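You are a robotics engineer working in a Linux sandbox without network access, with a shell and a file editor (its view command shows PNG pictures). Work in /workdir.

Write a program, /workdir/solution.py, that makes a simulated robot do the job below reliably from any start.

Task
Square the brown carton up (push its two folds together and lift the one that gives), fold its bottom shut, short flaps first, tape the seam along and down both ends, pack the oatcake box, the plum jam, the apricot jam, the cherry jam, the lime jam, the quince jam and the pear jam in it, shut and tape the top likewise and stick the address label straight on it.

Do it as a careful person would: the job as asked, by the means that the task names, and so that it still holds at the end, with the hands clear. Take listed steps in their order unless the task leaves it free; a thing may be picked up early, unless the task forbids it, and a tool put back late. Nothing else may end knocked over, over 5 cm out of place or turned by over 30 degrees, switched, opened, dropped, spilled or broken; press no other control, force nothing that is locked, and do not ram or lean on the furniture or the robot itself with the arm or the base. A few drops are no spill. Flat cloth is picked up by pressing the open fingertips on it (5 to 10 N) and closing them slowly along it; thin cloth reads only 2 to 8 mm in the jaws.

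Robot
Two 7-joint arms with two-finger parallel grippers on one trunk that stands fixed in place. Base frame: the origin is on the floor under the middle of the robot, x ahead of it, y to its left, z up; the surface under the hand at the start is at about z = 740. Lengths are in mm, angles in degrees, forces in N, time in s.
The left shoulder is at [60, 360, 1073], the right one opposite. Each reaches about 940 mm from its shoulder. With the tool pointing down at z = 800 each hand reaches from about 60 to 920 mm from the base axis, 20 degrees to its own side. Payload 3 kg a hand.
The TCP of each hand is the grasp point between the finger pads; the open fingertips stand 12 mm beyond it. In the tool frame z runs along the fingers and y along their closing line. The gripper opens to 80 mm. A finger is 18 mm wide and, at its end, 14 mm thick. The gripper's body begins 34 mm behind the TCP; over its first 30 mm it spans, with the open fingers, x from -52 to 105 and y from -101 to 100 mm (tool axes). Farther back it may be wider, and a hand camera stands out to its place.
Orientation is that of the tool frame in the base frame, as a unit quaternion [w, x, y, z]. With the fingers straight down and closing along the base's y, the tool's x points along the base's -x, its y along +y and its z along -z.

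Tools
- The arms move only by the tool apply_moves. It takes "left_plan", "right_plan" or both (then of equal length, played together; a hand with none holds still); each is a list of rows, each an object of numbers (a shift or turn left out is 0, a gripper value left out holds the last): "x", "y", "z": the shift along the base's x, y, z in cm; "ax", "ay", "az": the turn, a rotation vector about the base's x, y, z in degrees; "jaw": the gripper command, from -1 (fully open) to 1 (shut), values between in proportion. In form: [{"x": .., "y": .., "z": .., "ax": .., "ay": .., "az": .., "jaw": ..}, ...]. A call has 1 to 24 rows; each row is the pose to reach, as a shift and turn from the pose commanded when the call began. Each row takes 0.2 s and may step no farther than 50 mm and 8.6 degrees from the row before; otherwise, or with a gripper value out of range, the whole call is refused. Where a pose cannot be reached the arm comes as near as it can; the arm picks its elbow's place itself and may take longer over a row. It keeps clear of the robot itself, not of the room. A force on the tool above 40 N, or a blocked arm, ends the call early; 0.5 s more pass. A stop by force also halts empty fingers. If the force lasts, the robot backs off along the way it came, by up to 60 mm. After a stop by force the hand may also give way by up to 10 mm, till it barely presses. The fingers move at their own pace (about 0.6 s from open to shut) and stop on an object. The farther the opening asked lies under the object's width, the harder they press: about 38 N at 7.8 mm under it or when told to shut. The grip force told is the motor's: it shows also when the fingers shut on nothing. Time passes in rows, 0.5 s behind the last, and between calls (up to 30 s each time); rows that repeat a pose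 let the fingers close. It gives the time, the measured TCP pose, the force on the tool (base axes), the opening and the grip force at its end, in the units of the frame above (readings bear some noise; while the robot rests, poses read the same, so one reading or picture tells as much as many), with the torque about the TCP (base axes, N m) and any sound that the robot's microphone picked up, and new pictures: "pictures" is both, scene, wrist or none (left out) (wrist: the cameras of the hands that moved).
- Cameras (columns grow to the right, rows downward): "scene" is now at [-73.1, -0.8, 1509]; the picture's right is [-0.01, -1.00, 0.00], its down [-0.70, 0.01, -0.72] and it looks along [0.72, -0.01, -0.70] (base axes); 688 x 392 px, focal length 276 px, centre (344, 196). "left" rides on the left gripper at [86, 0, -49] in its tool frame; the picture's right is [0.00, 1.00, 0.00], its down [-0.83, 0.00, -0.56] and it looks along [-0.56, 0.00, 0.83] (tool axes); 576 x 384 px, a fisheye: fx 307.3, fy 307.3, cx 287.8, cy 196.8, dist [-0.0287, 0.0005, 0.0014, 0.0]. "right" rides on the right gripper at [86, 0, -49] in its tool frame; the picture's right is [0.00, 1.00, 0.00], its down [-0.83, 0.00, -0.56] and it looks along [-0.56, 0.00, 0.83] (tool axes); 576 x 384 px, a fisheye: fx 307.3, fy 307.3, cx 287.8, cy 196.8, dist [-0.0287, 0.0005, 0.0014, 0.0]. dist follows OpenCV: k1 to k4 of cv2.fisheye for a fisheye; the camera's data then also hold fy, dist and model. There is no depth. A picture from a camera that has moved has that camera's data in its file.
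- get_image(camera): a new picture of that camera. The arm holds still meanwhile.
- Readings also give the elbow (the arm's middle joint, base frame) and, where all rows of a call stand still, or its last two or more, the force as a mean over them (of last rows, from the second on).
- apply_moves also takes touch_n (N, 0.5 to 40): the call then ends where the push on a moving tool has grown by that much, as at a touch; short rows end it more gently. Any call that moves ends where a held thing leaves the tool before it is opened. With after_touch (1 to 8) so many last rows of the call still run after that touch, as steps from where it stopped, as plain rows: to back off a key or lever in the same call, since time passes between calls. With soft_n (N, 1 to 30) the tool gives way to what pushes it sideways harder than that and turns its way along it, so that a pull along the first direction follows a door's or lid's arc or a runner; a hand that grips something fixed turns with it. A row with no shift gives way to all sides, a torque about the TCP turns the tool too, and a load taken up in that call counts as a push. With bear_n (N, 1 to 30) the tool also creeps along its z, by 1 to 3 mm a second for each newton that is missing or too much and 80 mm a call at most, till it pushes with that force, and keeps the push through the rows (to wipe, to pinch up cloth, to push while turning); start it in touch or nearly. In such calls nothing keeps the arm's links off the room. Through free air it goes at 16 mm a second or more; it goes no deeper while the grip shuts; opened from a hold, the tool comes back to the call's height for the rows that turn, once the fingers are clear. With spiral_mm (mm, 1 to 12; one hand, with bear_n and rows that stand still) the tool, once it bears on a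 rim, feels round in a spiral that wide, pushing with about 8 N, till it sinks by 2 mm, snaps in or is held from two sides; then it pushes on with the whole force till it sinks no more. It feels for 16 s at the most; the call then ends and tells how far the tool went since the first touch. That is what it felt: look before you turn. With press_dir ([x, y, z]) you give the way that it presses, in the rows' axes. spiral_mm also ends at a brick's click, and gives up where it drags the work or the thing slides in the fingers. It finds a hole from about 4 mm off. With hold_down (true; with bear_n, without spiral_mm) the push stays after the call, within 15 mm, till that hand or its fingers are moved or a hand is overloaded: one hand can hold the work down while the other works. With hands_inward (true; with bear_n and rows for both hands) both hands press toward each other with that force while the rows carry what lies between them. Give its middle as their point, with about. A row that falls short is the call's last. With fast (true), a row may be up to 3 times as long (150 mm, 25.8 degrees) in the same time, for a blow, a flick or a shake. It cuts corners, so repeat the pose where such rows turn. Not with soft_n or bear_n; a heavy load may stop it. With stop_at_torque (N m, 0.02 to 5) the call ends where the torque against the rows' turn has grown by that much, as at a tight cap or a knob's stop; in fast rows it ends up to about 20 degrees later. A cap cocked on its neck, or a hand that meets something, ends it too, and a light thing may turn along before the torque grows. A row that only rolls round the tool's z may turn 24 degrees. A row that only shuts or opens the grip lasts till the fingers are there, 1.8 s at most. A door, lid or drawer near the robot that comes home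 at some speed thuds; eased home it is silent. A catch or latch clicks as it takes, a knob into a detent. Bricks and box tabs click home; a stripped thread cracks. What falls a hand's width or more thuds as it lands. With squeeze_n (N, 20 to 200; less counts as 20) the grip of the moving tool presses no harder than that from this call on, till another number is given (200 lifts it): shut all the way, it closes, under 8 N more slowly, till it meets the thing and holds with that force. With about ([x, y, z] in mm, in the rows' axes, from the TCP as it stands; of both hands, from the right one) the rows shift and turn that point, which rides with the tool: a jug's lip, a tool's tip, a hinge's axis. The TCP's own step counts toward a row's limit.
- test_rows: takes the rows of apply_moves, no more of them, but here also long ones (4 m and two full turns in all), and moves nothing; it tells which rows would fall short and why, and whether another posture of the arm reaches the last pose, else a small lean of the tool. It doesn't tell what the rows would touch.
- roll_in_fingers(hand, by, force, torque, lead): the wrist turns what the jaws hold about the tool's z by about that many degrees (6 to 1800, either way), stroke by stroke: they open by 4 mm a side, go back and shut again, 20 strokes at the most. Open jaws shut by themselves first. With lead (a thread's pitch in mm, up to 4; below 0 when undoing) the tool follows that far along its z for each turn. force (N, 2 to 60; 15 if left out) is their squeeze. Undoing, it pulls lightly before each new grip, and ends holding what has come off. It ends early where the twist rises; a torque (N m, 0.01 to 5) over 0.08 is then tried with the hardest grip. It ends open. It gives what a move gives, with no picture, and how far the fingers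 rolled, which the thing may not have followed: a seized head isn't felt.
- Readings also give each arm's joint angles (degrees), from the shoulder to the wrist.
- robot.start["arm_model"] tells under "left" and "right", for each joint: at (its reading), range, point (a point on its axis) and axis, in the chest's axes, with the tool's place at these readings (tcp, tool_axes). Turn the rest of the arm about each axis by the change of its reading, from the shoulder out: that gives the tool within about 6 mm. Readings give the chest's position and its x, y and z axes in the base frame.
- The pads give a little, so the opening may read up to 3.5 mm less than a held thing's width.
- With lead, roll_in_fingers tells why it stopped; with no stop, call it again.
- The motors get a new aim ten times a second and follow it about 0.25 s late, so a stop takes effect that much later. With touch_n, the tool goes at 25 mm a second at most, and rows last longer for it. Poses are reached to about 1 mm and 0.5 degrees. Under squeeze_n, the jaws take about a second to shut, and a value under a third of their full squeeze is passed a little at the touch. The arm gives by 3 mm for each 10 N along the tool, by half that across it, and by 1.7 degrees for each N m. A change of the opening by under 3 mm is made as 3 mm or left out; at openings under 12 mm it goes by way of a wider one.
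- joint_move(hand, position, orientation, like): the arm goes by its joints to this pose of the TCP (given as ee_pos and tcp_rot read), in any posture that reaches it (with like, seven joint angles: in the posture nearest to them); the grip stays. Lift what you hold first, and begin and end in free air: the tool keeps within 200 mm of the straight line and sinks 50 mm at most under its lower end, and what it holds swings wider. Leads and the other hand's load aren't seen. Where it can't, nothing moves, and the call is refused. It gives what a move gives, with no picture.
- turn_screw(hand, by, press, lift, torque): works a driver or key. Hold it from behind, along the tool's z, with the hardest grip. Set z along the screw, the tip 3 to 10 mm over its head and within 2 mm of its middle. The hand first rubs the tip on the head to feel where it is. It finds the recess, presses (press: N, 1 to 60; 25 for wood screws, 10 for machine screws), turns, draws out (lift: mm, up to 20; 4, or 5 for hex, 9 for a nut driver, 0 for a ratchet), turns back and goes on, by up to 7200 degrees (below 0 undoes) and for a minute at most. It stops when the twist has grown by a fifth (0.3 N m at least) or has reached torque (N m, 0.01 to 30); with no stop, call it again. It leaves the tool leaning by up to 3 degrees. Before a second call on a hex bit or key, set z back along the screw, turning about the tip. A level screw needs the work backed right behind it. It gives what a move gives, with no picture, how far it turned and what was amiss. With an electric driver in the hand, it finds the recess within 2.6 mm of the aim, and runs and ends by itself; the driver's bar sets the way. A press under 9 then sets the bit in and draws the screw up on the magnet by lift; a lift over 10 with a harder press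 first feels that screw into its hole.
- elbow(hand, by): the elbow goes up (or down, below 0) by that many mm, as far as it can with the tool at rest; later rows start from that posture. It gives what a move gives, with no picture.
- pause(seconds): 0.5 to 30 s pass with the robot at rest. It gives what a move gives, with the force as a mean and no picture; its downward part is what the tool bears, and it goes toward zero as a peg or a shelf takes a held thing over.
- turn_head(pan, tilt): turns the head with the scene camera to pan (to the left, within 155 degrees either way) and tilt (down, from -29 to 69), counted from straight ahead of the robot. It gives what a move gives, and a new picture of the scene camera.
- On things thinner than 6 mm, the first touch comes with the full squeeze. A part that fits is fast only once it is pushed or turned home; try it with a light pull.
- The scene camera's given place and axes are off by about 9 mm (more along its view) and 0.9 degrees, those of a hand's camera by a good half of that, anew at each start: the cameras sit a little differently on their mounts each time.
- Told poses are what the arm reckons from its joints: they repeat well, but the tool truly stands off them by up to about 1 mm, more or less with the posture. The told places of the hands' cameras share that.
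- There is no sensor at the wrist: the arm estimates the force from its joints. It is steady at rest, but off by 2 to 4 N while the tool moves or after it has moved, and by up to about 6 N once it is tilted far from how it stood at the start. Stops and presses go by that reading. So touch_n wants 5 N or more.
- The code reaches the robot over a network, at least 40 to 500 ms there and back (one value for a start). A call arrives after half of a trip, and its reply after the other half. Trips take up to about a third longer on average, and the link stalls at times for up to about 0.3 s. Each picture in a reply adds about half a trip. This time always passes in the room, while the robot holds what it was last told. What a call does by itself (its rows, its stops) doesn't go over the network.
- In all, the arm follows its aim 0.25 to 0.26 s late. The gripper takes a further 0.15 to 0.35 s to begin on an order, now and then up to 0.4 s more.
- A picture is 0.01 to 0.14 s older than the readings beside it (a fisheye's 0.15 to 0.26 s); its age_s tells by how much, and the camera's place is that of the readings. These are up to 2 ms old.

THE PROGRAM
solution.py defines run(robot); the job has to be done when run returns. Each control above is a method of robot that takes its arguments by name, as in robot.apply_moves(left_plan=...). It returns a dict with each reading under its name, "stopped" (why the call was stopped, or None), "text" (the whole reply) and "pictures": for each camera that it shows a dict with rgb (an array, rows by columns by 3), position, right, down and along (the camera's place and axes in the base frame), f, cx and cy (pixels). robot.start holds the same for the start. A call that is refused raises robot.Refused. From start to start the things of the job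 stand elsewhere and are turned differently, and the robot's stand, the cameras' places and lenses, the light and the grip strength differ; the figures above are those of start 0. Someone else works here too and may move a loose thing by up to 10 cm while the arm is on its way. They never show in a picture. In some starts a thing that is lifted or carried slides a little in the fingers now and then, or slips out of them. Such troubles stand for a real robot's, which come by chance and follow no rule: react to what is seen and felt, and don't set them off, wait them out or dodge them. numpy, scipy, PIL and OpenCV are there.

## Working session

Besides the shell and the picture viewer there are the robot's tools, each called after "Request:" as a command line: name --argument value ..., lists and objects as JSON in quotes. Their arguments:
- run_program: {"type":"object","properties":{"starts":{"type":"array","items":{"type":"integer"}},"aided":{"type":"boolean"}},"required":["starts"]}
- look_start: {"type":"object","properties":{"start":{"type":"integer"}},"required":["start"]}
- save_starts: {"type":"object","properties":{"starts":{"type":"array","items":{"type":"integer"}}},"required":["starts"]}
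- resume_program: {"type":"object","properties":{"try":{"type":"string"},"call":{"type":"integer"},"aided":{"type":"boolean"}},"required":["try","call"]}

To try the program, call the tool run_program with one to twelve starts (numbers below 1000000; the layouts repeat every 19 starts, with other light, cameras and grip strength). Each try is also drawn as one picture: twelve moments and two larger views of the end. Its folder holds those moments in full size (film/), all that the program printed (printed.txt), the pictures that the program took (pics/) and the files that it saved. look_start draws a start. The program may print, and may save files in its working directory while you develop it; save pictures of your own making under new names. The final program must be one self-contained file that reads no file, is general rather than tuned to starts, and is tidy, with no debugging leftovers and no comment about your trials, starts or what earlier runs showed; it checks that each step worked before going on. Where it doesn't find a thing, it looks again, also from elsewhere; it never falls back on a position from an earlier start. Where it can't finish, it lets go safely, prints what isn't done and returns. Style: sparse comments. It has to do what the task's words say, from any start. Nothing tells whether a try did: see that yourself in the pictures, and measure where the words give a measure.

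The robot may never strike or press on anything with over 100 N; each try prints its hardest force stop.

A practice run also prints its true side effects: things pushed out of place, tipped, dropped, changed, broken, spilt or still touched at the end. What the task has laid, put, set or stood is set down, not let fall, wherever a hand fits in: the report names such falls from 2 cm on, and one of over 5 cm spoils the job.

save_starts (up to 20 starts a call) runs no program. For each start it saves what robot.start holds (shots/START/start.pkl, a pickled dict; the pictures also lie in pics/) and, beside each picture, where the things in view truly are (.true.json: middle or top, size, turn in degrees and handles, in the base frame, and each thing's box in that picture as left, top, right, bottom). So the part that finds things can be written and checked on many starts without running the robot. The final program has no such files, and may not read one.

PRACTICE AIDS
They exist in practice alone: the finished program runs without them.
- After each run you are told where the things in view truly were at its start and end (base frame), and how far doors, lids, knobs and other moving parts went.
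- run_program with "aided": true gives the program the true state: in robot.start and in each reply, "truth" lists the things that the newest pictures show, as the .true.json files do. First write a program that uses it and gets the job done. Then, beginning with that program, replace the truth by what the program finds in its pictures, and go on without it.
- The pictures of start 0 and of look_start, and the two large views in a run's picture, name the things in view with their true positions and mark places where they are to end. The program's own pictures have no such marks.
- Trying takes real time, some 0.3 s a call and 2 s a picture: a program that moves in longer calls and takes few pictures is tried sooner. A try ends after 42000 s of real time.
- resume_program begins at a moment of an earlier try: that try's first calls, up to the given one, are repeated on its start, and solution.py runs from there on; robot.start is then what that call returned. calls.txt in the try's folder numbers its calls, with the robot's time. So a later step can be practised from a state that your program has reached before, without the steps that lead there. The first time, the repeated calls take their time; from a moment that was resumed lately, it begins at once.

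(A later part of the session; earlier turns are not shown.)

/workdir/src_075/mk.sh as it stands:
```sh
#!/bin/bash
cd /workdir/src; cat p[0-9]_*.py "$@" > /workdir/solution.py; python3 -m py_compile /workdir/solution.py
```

```bash
cd /workdir; ls; ls src dev; wc -l src/*.py; cat src/go.sh; ls runs 2>/dev/null | tail -5
```

```text
__pycache__
dev
pics
runs
shots
solution.py
src
src_075
start0
v
dev:
cam.py
data.py
e.py
e1.py
ed.py
fake.py
fakejob.py
flap.py
flap2.py
flap3.py
flip.py
kin.py
last.sh
lay.py
lg.py
lib.py
lib0.py
mk.sh
pack.py
sheet.py
swivel.py
t1.py
t10.py
t11.py
t12.py
t13.py
t14.py
t15.py
t16.py
t17.py
t18.py
t19.py
t2.py
t20.py
t21.py
t22.py
t23.py
t24.py
t25.py
t26.py
t27.py
t28.py
t29.py
t3.py
t30.py
t31.py
t32.py
t4.py
t5.py
t6.py
t7.py
t8.py
t9.py
tape.py
top.py
turn.py

src:
dbg.py
go.sh
mk.sh
p1_core.py
p2_view.py
p3_pilot.py
p4_moves.py
p5_carton.py
p6_job.py
x_card.py
x_survey.py
   89 src/dbg.py
  296 src/p1_core.py
  298 src/p2_view.py
  172 src/p3_pilot.py
  218 src/p4_moves.py
  117 src/p5_carton.py
  676 src/p6_job.py
    4 src/x_card.py
   13 src/x_survey.py
 1883 total
#!/bin/bash
# go.sh ORACLE first last [run]   builds the dev solution; with a run, embeds that run's state for the first step
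cd /workdir/src
python3 - "$@" <<'P' > /tmp/x_run.py
import sys,glob,base64
o,first,last=sys.argv[1:4]; print('ORACLE =',bool(int(o)))
if len(sys.argv)>4:
    f=glob.glob(f'/workdir/runs/{sys.argv[4]}/state{first}_*.pkl')[0]; n=int(f[:-4].split('_')[-1]); print('resume at call',n,file=sys.stderr)
    print(f'import base64\ndef run(robot): drive(robot,{first},{last},base64.b64decode({base64.b64encode(open(f,"rb").read())!r}),{n})')
else: print(f'def run(robot): drive(robot,{first},{last})')
P
./mk.sh dbg.py $EXTRA /tmp/x_run.py
075_start8
076_start14
077_start14
078_start14
079_start14
```

```bash
cd /workdir/src; cat p1_core.py
```

```text
"""Squares a flat carton, shuts and tapes its bottom, packs it, shuts and tapes its top, labels it."""
from collections import namedtuple
from contextlib import suppress
from itertools import product

import cv2
import numpy as np
from scipy.optimize import least_squares, linear_sum_assignment
from scipy.spatial.transform import Rotation

LEFT, RIGHT = 'left', 'right'
SIDES = {LEFT: 1, RIGHT: -1}
TABLE = 740.0


class Trouble(Exception):
    """A step did not work."""


class Stopped(Trouble):
    """A move ended early."""


class Slipped(Trouble):
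    """What a hand held has left it."""


def require(condition, complaint):
    if not condition:
        raise Trouble(complaint)


# ---------------------------------------------------------------- geometry

def vec(*values):
    return np.array(values, float)


def norm(v):
    return float(np.linalg.norm(v))


def unit(v):
    return np.asarray(v, float) / norm(v)


def cos(degrees):
    return np.cos(np.radians(degrees))


def sin(degrees):
    return np.sin(np.radians(degrees))


def bearing(v):
    return float(np.degrees(np.arctan2(v[1], v[0])))


def wrap(angle, period=360, about=0):
    return (angle - about + period / 2) % period - period / 2 + about


def turn(rotvec):
    return Rotation.from_rotvec(np.radians(rotvec)).as_matrix()


def rotvec(R):
    return np.degrees(Rotation.from_matrix(R).as_rotvec())


def Rx(angle):
    return turn(vec(angle, 0, 0))


def Ry(angle):
    return turn(vec(0, angle, 0))


def Rz(angle):
    return turn(vec(0, 0, angle))


def tool(z, x):
    """The orientation with the fingers along z and the hand's camera on the side of x."""
    z = unit(z)
    x = unit(vec(*x) - z * (z @ x))
    return np.c_[x, np.cross(z, x), z]


DOWN = tool((0, 0, -1), (-1, 0, 0))
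UP = vec(0, 0, 1)


class Frame:
    """A place and a turn on the table; heights stay those of the base frame."""

    def __init__(self, x, y, yaw):
        self.x, self.y, self.yaw = float(x), float(y), float(yaw)
        self.origin, self.R = vec(x, y, 0), Rz(yaw)

    def at(self, *p):
        return self.origin + self.R @ vec(*p)

    def points(self, P):
        return self.origin + P @ self.R.T

    def local(self, P):
        return (P - self.origin) @ self.R

    def pose(self, p, R, *more):
        return (self.at(*p), self.R @ R, *more)

    def moved(self, x, y, yaw=0):
        return Frame(*self.at(x, y, 0)[:2], self.yaw + yaw)

    def distance(self, other):
        return norm(self.origin - other.origin)


BASE = Frame(0, 0, 0)


# ---------------------------------------------------------------- arms

class Arm:
    """Kinematics of one arm, for many postures at once."""

    def __init__(self, model, chest):
        self.zero = vec(*model['at'])
        self.low, self.high = np.array(model['range']).T
        self.points = np.array(model['point']) + chest
        self.axes = np.array([unit(a) for a in model['axis']])
        self.tcp = vec(*model['tcp']) + chest
        self.R = Rotation.from_matrix(np.array(model['tool_axes']).T).as_matrix()

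    def forward(self, q):
        R, t = np.tile(np.eye(3), (len(q), 1, 1)), np.zeros((len(q), 3))
        points, axes = [], []
        for point, axis, angle in zip(self.points, self.axes, (q - self.zero).T):
            points.append(R @ point + t)
            axes.append(R @ axis)
            R = R @ turn(angle[:, None] * axis)
            t = points[-1] - R @ point
        return R @ self.tcp + t, R @ self.R, np.stack(points, 1), np.stack(axes, 1)

    def follow(self, q, p, R, rounds=3):
        """Goes to the poses by the least joint motion, as the robot does. Gives joints and miss."""
        for i in range(rounds + 1):
            tcp, now, points, axes = self.forward(q)
            error = np.c_[p - tcp, np.radians(rotvec(R @ now.transpose(0, 2, 1))) * 300]
            if i == rounds:
                return q, np.linalg.norm(error, axis=1)
            Jt = np.radians(np.concatenate([np.cross(axes, tcp[:, None] - points), axes * 300], 2))
            for _ in range(2):
                step = (Jt @ np.linalg.solve(Jt.transpose(0, 2, 1) @ Jt + .05 * np.eye(6), error[..., None]))[..., 0]
                Jt = Jt * ~((q <= self.low) & (step < 0) | (q >= self.high) & (step > 0))[..., None]
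            step *= np.minimum(1, 15 / (abs(step).max(1, keepdims=True) + 1e-9))
            q = np.clip(q + step, self.low, self.high)

    def slack(self, q):
        """Degrees to the nearest joint limit; a stretched elbow counts as one."""
        return np.minimum(np.minimum(q - self.low, self.high - q).min(1), q[:, 3] - 32)

    def links(self, q):
        """Balls round elbow and wrist: their middles and radii."""
        tcp, R, P, X = self.forward(q)
        bend = P[:, 4] + 384 * X[:, 4] * np.sign(((P[:, 3] - P[:, 4]) * X[:, 4]).sum(1))[:, None]
        return (np.stack([P[:, 2], bend, P[:, 3] + 60 * X[:, 3], P[:, 3] - 60 * X[:, 3],
                          P[:, 4] + 65 * X[:, 5], P[:, 4] - 65 * X[:, 5], tcp - 240 * R[..., 2]], 1),
                vec(75, 75, 72, 72, 60, 60, 58))


YAW_MIDDLE = {LEFT: -53, RIGHT: 57}


def lean_and_yaw(hand, R):
    axis = np.cross(-UP, R[:, 2])
    lean = axis / max(norm(axis), 1e-9) * np.degrees(np.arctan2(norm(axis), -R[2, 2]))
    return vec(*lean[:2], wrap(bearing(-(turn(-lean) @ R)[:, 0]), about=YAW_MIDDLE[hand]))


def swing(hand, start, end):
    """Poses from start to end that turn the wrist the way its last joint can go."""
    a, b = lean_and_yaw(hand, start[1]), lean_and_yaw(hand, end[1])
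    count = int(max(norm(end[0] - start[0]) / 44, norm(b - a) / 7)) + 1
    share = np.arange(1, count + 1)[:, None] / count
    v = a + (b - a) * share
    return list(zip(start[0] + (end[0] - start[0]) * share, turn(v * (1, 1, 0)) @ turn(v * UP) @ DOWN))


def subdivide(paths, step, degrees):
    """Cuts paths of waypoints (position, orientation[, opening]) into short rows that run together."""
    rows, last = [], [path[0] for path in paths]
    for stops in list(zip(*paths))[1:]:
        goals = [(*w, *old[len(w):]) for w, old in zip(stops, last)]
        moves = [(w[0] - old[0], rotvec(w[1] @ old[1].T)) for w, old in zip(goals, last)]
        count = int(max(max(norm(d) / step, norm(r) / degrees) for d, r in moves)) + 1
        for share in np.arange(1, count + 1) / count:
            rows.append([(old[0] + d * share, turn(r * share) @ old[1], *w[2:])
                         for old, (d, r), w in zip(last, moves, goals)])
        last = goals
    return rows


class Bot:
    """Moves the hands through waypoints."""

    def __init__(self, robot):
        self.robot, self.state = robot, robot.start
        self.aim = {h: self.pose(h) for h in SIDES}
        self.opening = {h: self.width(h) for h in SIDES}
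        self.heard = ''

    def pose(self, hand):
        w, x, y, z = self.state[hand + '_tcp_rot']
        return vec(*self.state[hand + '_ee_pos']), Rotation.from_quat([x, y, z, w]).as_matrix()

    def joints(self, hand):
        return vec(*self.state[hand + '_joint angles'])

    def force(self, hand):
        return vec(*self.state[hand + '_contact_force'])

    def torque(self, hand):
        return vec(*self.state[hand + '_wrist_torque'])

    def width(self, hand):
        return self.state[hand + '_gripper_width']

    def play(self, paths, frame=BASE, step=40, degrees=7, rest=0, **options):
        """Plays a path for each hand, together, and rests some rows at the end."""
        count = max(map(len, paths.values()))
        rows = subdivide([[(*self.aim[h], self.opening[h])] + [frame.pose(*w) for w in (path + path[-1:] * count)[:count]]
                          for h, path in paths.items()], step, degrees)
        rows += rows[-1:] * rest
        for part in np.array_split(np.arange(len(rows)), -(-len(rows) // 24)):
            self.send(dict(zip(paths, zip(*(rows[i] for i in part)))), options)

    def send(self, rows, options):
        for h in rows:
            p0, R0 = self.aim[h]
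            options = {**options, h + '_plan': [
                dict(zip(('x', 'y', 'z', 'ax', 'ay', 'az', 'jaw'),
                         map(float, (*(p - p0) / 10, *rotvec(R @ R0.T), np.clip(1 - w / 40, -1, 1)))))
                for p, R, w in rows[h]]}
        self.state = self.robot.apply_moves(**options)
        self.heard += ' '.join(line for line in self.state['text'].split('\n') if line.startswith('heard'))
        short = 'out of reach' in self.state['text']
        for h in rows:
            self.aim[h] = self.pose(h) if self.state['stopped'] or short else rows[h][-1][:2]
            self.opening[h] = rows[h][-1][2]
        self.check_stop()
        if short and max(norm(self.pose(h)[0] - rows[h][-1][0]) for h in rows) > 8:
            raise Trouble('a pose is out of reach')

    def check_stop(self):
        why = self.state['stopped']
        if why:
            raise Slipped('a thing slipped out of the fingers') if 'left the tool' in why else Stopped(why.split(';')[0])

    def shift(self, shifts, frame=BASE, **options):
        """Moves hands by one or more offsets from where they are aimed."""
        self.play({h: [(self.aim[h][0] + frame.R @ d, self.aim[h][1]) for d in np.atleast_2d(ds)]
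                   for h, ds in shifts.items()}, **options)

    def grip(self, hand, opening, **options):
        self.play({hand: [(*self.aim[hand], opening)]}, rest=1, **options)
        return self.width(hand)

    def feel(self, hand, p, newtons=7):
        """Goes slowly to a place, and tells whether a touch ended the move."""
        try:
            self.play({hand: [(p, self.aim[hand][1])]}, step=5, touch_n=newtons)
        except Stopped:
            return True
        return False

    def press(self, hands, push, newtons, stiffness, reach):
        """Creeps along each hand's way till push() reads this force. Gives the distance gone."""
        gone = 0
        for _ in range(6):
            step = np.clip((newtons - push()) / stiffness, max(-4, -reach - gone), min(4, reach - gone))
            if abs(newtons - push()) < max(2, newtons / 7) or abs(step) < .2:
                break
            self.shift({h: way * step for h, way in hands.items()}, step=3, rest=2)
            gone += step
        return gone

    def reposture(self, hand, p, R, like):
        x, y, z, w = Rotation.from_matrix(R).as_quat()
        self.state = self.robot.joint_move(hand=hand, position=[float(v) for v in p], like=[float(v) for v in like],
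                                           orientation=[float(v) for v in (w, x, y, z)])
        self.aim[hand] = self.pose(hand)
        self.check_stop()
```

```bash
cd /workdir/src; cat p2_view.py
```

```text
# ---------------------------------------------------------------- cameras

def ramp(value, zero, one):
    return np.clip((value - zero) / (one - zero), 0, 1)


def log_colours(rgb):
    """Redness and blueness against green, and brightness."""
    r, g, b = np.log(cv2.GaussianBlur(rgb, (0, 0), .7) + 3).transpose(2, 0, 1)
    return np.dstack([r - g, b - g, g])


def table_colour(picture):
    """The largest greenish surface in a picture; all colours are judged against it."""
    colours = log_colours(cv2.blur(np.asarray(picture['rgb'], np.float32), (5, 5))).reshape(-1, 3)
    colours = colours[colours[:, 2] > 3.8]
    green = np.median(colours[colours[:, 0] < np.percentile(colours[:, 0], 8)], 0)
    for _ in range(4):
        green = np.median(colours[(abs(colours - green)[:, :2] < .05).all(1)], 0)
    return green


COLOURS = {
    'green': lambda r, b, light: ramp(abs(r), .11, .06) * ramp(b, .12, .06) * ramp(light, -1.5, -1.2),
    'gold': lambda r, b, light: np.maximum(ramp(r, .14, .26) * ramp(b, -.3, -.42) * ramp(b, -1.05, -.9),
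                                           ramp(light, .45, .6) * ramp(b - r, -.08, -.2)),
    'yellow': lambda r, b, light: ramp(r, .1, .22) * ramp(b, -.75, -.98),
    'brown': lambda r, b, light: ramp(r - b / 2, .2, .36) * ramp(b, -.95, -.75),
    'blue': lambda r, b, light: ramp(b - r / 2, .22, .42),
    'white': lambda r, b, light: ramp(light, -.05, .25) * ramp(b, -.02, .05) * ramp(r, .03, .1),
}


class View:
    """A picture with its camera; mount is the camera's true shift and turn from its told place."""

    def __init__(self, picture, green, mount):
        self.rgb = np.asarray(picture['rgb'], np.float32)
        self.colours = (log_colours(self.rgb) - green).astype(np.float32)
        self.fields = {}
        self.focal = vec(picture['f'], picture.get('fy', picture['f']))
        self.centre = vec(picture['cx'], picture['cy'])
        self.dist = picture['dist'] if picture.get('model') == 'fisheye' else None
        self.told = vec(*picture['position']), Rotation.from_matrix(
            np.c_[picture['right'], picture['down'], picture['along']]).as_matrix()
        self.seat(mount)
        self.clear = np.ones(self.rgb.shape[:2], np.float32)
        if self.dist is not None:
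            v, u = np.indices(self.clear.shape)
            off = abs(u - self.centre[0])
            self.clear[(v > self.centre[1] + 58) & (off > 75) | (np.hypot(off, v - self.centre[1]) > 310)] = 0

    def seat(self, mount):
        self.position = self.told[0] + self.told[1] @ mount[:3]
        self.axes = self.told[1] @ turn(mount[3:])

    def bend(self, t):
        return 1 + sum(k * t ** (2 * i + 2) for i, k in enumerate(self.dist))

    def project(self, P):
        Q = (P - self.position) @ self.axes
        if self.dist is None:
            return self.centre + self.focal * Q[..., :2] / np.maximum(Q[..., 2:], 1e-6)
        r = np.hypot(Q[..., :1], Q[..., 1:2]) + 1e-9
        t = np.arctan2(r, Q[..., 2:])
        return self.centre + self.focal * Q[..., :2] * t * self.bend(np.minimum(t, 1.4)) / r

    def rays(self, pixels):
        flat = (pixels - self.centre) / self.focal
        t = r = np.linalg.norm(flat, axis=-1, keepdims=True) + 1e-9
        for _ in range(4):
            t = r / self.bend(t)
        return np.concatenate([flat / r * np.sin(t), np.cos(t)], -1) @ self.axes.T

    def field(self, colour):
        if colour not in self.fields:
            self.fields[colour] = COLOURS[colour](*self.colours.transpose(2, 0, 1)).astype(np.float32)
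        return self.fields[colour]

    def edges(self, pixels, outward, colour, reach):
        """Where a colour ends along these lines in the picture, and how clearly."""
        steps = np.arange(-reach - 4, reach + 4.1, .5)
        lines = pixels[:, None] + outward[:, None] * steps[:, None]
        profile = sample(self.field(colour), lines)
        drop = cv2.filter2D(profile, -1, vec(*[1] * 6, 0, 0, 0, *[-1] * 6)[None] / 6) - abs(steps) / reach / 12
        drop[:, abs(steps) > reach] = -1
        rough = drop.argmax(1)
        rows = np.arange(len(pixels))
        change = np.linalg.norm(np.gradient(cv2.blur(sample(self.rgb, lines), (3, 1)), axis=1), axis=2)
        weights = change ** 3 * np.exp(-((steps - steps[rough, None]) / 2) ** 2) + 1e-9
        found = pixels + outward * ((weights @ steps) / weights.sum(1))[:, None]
        return found, drop[rows, rough] * sample(self.clear, found[None])[0]


def sample(image, pixels):
    pixels = pixels.astype(np.float32)
    return cv2.remap(image, pixels[..., 0], pixels[..., 1], cv2.INTER_LINEAR)


def overhead(views, colour, frame, xs, ys, z):
    """A map of one colour at one height, the mean of all views, and where it is seen at all."""
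    P = frame.points(np.dstack([*np.meshgrid(xs, ys), np.full((len(ys), len(xs)), z)]))
    total, seen = 0, 0
    for view in views:
        pixels, rays = view.project(P), view.position - P
        weight = sample(view.clear, pixels) * ramp(rays[..., 2] / np.linalg.norm(rays, axis=2), .2, .9) ** 2
        total, seen = total + weight * sample(view.field(colour), pixels), seen + weight
    return (total / np.maximum(seen, 1e-3)).astype(np.float32), seen > 1e-3


def normals(view, P, along, out):
    """The picture's unit directions across an edge, pointing to the side of out."""
    pixels = view.project(P)
    across = (view.project(P + along) - pixels) @ np.array([[0, 1], [-1, 0]])
    across *= np.sign(((view.project(P + out) - pixels) * across).sum(1, keepdims=True))
    return pixels, across / (np.linalg.norm(across, axis=1, keepdims=True) + 1e-9)


# ---------------------------------------------------------------- things on the table

def disc(x, y, z, radius):
    N = np.array([vec(cos(a), sin(a), 0) for a in range(0, 360, 10)])
    return vec(x, y, z) + radius * N, N


def oblong(x, y, z, length, width, trim=5):
    P, N = [], []
    for angle, half, side in ((0, length, width), (90, width, length), (180, length, width), (270, width, length)):
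        for t in np.linspace(trim - side / 2, side / 2 - trim, max(3, min(24, int(side / 5)))):
            P.append(vec(x, y, z) + Rz(angle) @ vec(half / 2, t, 0))
            N.append(Rz(angle)[:, 0])
    return np.array(P), np.array(N)


class Kind:
    """How a thing looks from above (rims of one colour) and the room it takes.

    A rim that is not flat counts only where it faces away from the camera.
    A block is (x, y, half length, half width, corner radius, top)."""

    def __init__(self, name, colour, rims, flat, yaws, blocks):
        self.name, self.colour, self.rims, self.yaws, self.blocks = name, colour, rims, yaws, blocks
        self.P, self.N = (np.concatenate(parts) for parts in zip(*rims))
        self.rim = np.concatenate([np.full(len(rim[0]), k) for k, rim in enumerate(rims)])
        self.flat = np.array(flat)[self.rim]
        self.top = self.P[:, 2].mean()

    def stencil(self, yaw, cell):
        half = int(np.linalg.norm(self.P[:, :2], axis=1).max() / cell) + 6
        mask = np.zeros((2 * half + 1,) * 2, np.uint8)
        for P, _ in self.rims:
            cv2.fillPoly(mask, [np.int32(((P @ Rz(yaw).T)[:, :2] / cell + half) * 16)], 1, shift=4)
        inner = cv2.erode(mask, np.ones((3, 3)))
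        ring = cv2.dilate(mask, np.ones((9, 9))) - cv2.dilate(mask, np.ones((3, 3)))
        return (inner / inner.sum() - ring / ring.sum()).astype(np.float32)

    def search(self, views, frame, length, width, count=1, cell=3):
        """The best places for it in an oblong round a frame, as (score, frame)."""
        xs, ys = np.arange(-length / 2, length / 2, cell), np.arange(-width / 2, width / 2, cell)
        plan, _ = overhead(views, self.colour, frame, xs, ys, self.top)
        scores = np.array([cv2.filter2D(plan, -1, self.stencil(yaw, cell), borderType=cv2.BORDER_CONSTANT)
                           for yaw in self.yaws])
        found = []
        for _ in range(count):
            k, j, i = np.unravel_index(scores.argmax(), scores.shape)
            found.append((float(scores[k, j, i]), frame.moved(xs[i], ys[j], self.yaws[k])))
            scores[:, np.hypot(*np.meshgrid(xs - xs[i], ys - ys[j])) < 42] = -1
        return found

    def sightings(self, view, frame, reach):
        """Rim points with the pixels where they are seen; which points these are, and which were looked for."""
        P, N = frame.points(self.P), self.N @ frame.R.T
        pixels, outward = normals(view, P, np.cross(UP, N), N)
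        rays = P - view.position
        rays /= np.linalg.norm(rays, axis=1, keepdims=True)
        due = (self.flat | ((rays * N).sum(1) > -.05)) & (rays[:, 2] < -.3) & (sample(view.clear, pixels[None])[0] > .9)
        found, strength = view.edges(pixels, outward, self.colour, reach)
        good = due & (strength > .4)
        return (self.P[good], found[good], outward[good]), good, due

    def fit(self, views, frame, reaches=(10, 5, 3)):
        """Moves a frame onto the rims in the pictures. Gives it, or None unless each rim matches."""
        for reach in reaches:
            seen, good, due = zip(*(self.sightings(view, frame, reach) for view in views))
            if np.sum(good) < 8:
                return None
            result = least_squares(
                lambda x: np.concatenate([misses(view, frame.moved(*x), *s) for view, s in zip(views, seen)]),
                np.zeros(3 if len(self.yaws) > 1 else 2), loss='cauchy', f_scale=reach / 4)
            frame = frame.moved(*result.x)
        on, near, wanted = self.rim[np.nonzero(good)[1]], abs(result.fun) < 2.2, self.rim[np.nonzero(due)[1]]
        return frame if all(near[on == k].sum() > max(4, (wanted == k).sum() / 2) for k in range(len(self.rims))) else None


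def misses(view, frame, P, found, outward):
    return ((view.project(frame.points(P)) - found) * outward).sum(1)


JAR_TOP, BOX_TOP, LABEL_TOP = TABLE + 64, TABLE + 60, TABLE + 75
JAR = Kind('jar', 'gold', [disc(0, 0, JAR_TOP, 22.1)], [False], [0], [(0, 0, 0, 0, 25, JAR_TOP)])
BOX = Kind('oatcake box', 'yellow', [oblong(0, 0, BOX_TOP, 100, 40)], [False], range(-90, 90, 5),
           [(0, 0, 50, 20, 0, BOX_TOP)])
LABEL = Kind('label', 'white', [oblong(0, 0, LABEL_TOP, 114, 76)], [True], range(-90, 90, 5),
             [(26, 0, 59, 60, 0, LABEL_TOP), (0, 0, 57, 38, 0, LABEL_TOP)])
STUCK_LABEL = Kind('label', 'white', [oblong(0, 0, TABLE + 105, 114, 76)], [True], range(-90, 90, 5), [])
GUN = Kind('tape gun', 'blue', [oblong(-44.4, 0, TABLE + 43.7, 131, 21, 7), disc(79, 27, TABLE + 55, 37)], [False, True],
           range(-180, 180, 5),
           [(-46, 0, 64, 11, 0, TABLE + 45), (79, 26, 0, 0, 55, TABLE + 58), (155, -25, 30, 10, 12, TABLE + 55)])
FLAT = Kind('flat carton', 'brown', [oblong(0, 0, TABLE + 9, 268, 410)], [False], range(-60, 60, 2),
            [(0, 0, 136, 205, 0, TABLE + 14)])


class Thing:
    def __init__(self, kind, frame):
        self.kind, self.frame, self.name, self.blocks = kind, frame, kind.name, kind.blocks

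    def corners(self):
        return np.array([(x + i * (length + radius * .85), y + j * (width + radius * .85), z)
                         for x, y, length, width, radius, top in self.blocks
                         for i in (-1, 0, 1) for j in (-1, 0, 1) for z in (TABLE, top)])

    def gap(self, P):
        Q = self.frame.local(P)
        gap = np.inf
        for x, y, length, width, radius, top in self.blocks:
            beside = np.linalg.norm(np.maximum(abs(Q[..., :2] - (x, y)) - (length, width), 0), axis=-1) - radius
            over = Q[..., 2] - top
            gap = np.minimum(gap, np.where((beside > 0) & (over > 0), np.hypot(beside, over), np.maximum(beside, over)))
        return gap


def find_table(views):
    """The frame at the middle of the table's near edge, with x into the table, and its half width."""
    xs, ys = np.arange(-200, 1500, 5), np.arange(-1300, 1300, 5)
    plan, _ = overhead(views, 'green', BASE, xs, ys, TABLE)
    mask = cv2.morphologyEx(np.uint8(cv2.blur(plan, (3, 3)) > .5), cv2.MORPH_OPEN, np.ones((7, 7)))
    _, parts, stats, _ = cv2.connectedComponentsWithStats(mask)
    j, i = np.nonzero((stats[:, cv2.CC_STAT_AREA] > 1500)[parts] & (mask > 0))
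    if not len(i):
        raise Trouble('no table in sight')
    P = np.c_[xs[i], ys[j], 0 * i]
    rect = cv2.minAreaRect(np.float32(P[:, :2]))
    frame = Frame(0, 0, wrap(rect[2], 90, about=bearing(rect[0])))
    low, high = frame.local(P).min(0), frame.local(P).max(0)
    return frame.moved(low[0], (low[1] + high[1]) / 2), (high[1] - low[1]) / 2


def calibrate(views, jars):
    """Finds how each hand's camera sits on its mount from the jars' lids, seen from all sides."""
    hands = list(views)
    spread = np.tile(vec(4, 4, 4, .4, .4, .4), len(hands))
    x = np.r_[0 * spread, np.ravel([(f.x, f.y) for f in jars])]

    def place(x):
        for hand, mount in zip(hands, x[:len(spread)].reshape(-1, 6)):
            for view in views[hand]:
                view.seat(mount)
        return [Frame(*xy, 0) for xy in x[len(spread):].reshape(-1, 2)]

    def residuals(x):
        frames = place(x)
        return np.concatenate([x[:len(spread)] / spread] + [misses(view, frames[k], *s) / 2 for view, k, s in seen])

    seen = []
    for view in sum(views.values(), []):
        for k, rough in enumerate(jars):
            score, frame = JAR.search([view], rough, 96, 96)[0]
            frame = JAR.fit([view], frame) if score > .5 and frame.distance(rough) < 22 else None
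            if frame is not None:
                seen.append((view, k, JAR.sightings(view, frame, 3)[0]))
    for scale in (5, .7):
        x = least_squares(residuals, x, loss='cauchy', f_scale=scale, x_scale='jac').x
    place(x)
    return dict(zip(hands, x[:len(spread)].reshape(-1, 6)))


JAMS = {'plum': (.30, .08, -1.35), 'apricot': (.42, -.40, -.83), 'cherry': (.53, -.03, -1.15),
        'lime': (-.03, -.40, -.64), 'quince': (.60, -.16, -.96), 'pear': (.19, -.41, -.42)}


def name_jams(views, jars):
    """Names the jars by the colour under their lids, and gives them in the order of packing."""
    costs = []
    for jar in jars:
        P, N = disc(jar.frame.x, jar.frame.y, JAR_TOP - 19, 24)
        colours = [np.mean(list(JAMS.values()), 0)]
        for view in views:
            rays = (view.position - P) / np.linalg.norm(view.position - P, axis=1, keepdims=True)
            pixels = view.project(P)[None]
            seen = ((rays * N).sum(1) > .4) & (rays[:, 2] > .55) & (sample(view.clear, pixels)[0] > .9)
            colours += list(sample(view.colours, pixels)[0][seen])
        costs.append((((np.median(colours, 0) - list(JAMS.values())) * (1, 1, .4)) ** 2).sum(1))
    jars = [jars[i] for i in linear_sum_assignment(np.transpose(costs))[1]]
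    for jar, name in zip(jars, JAMS):
        jar.name = name + ' jam'
    return jars
```

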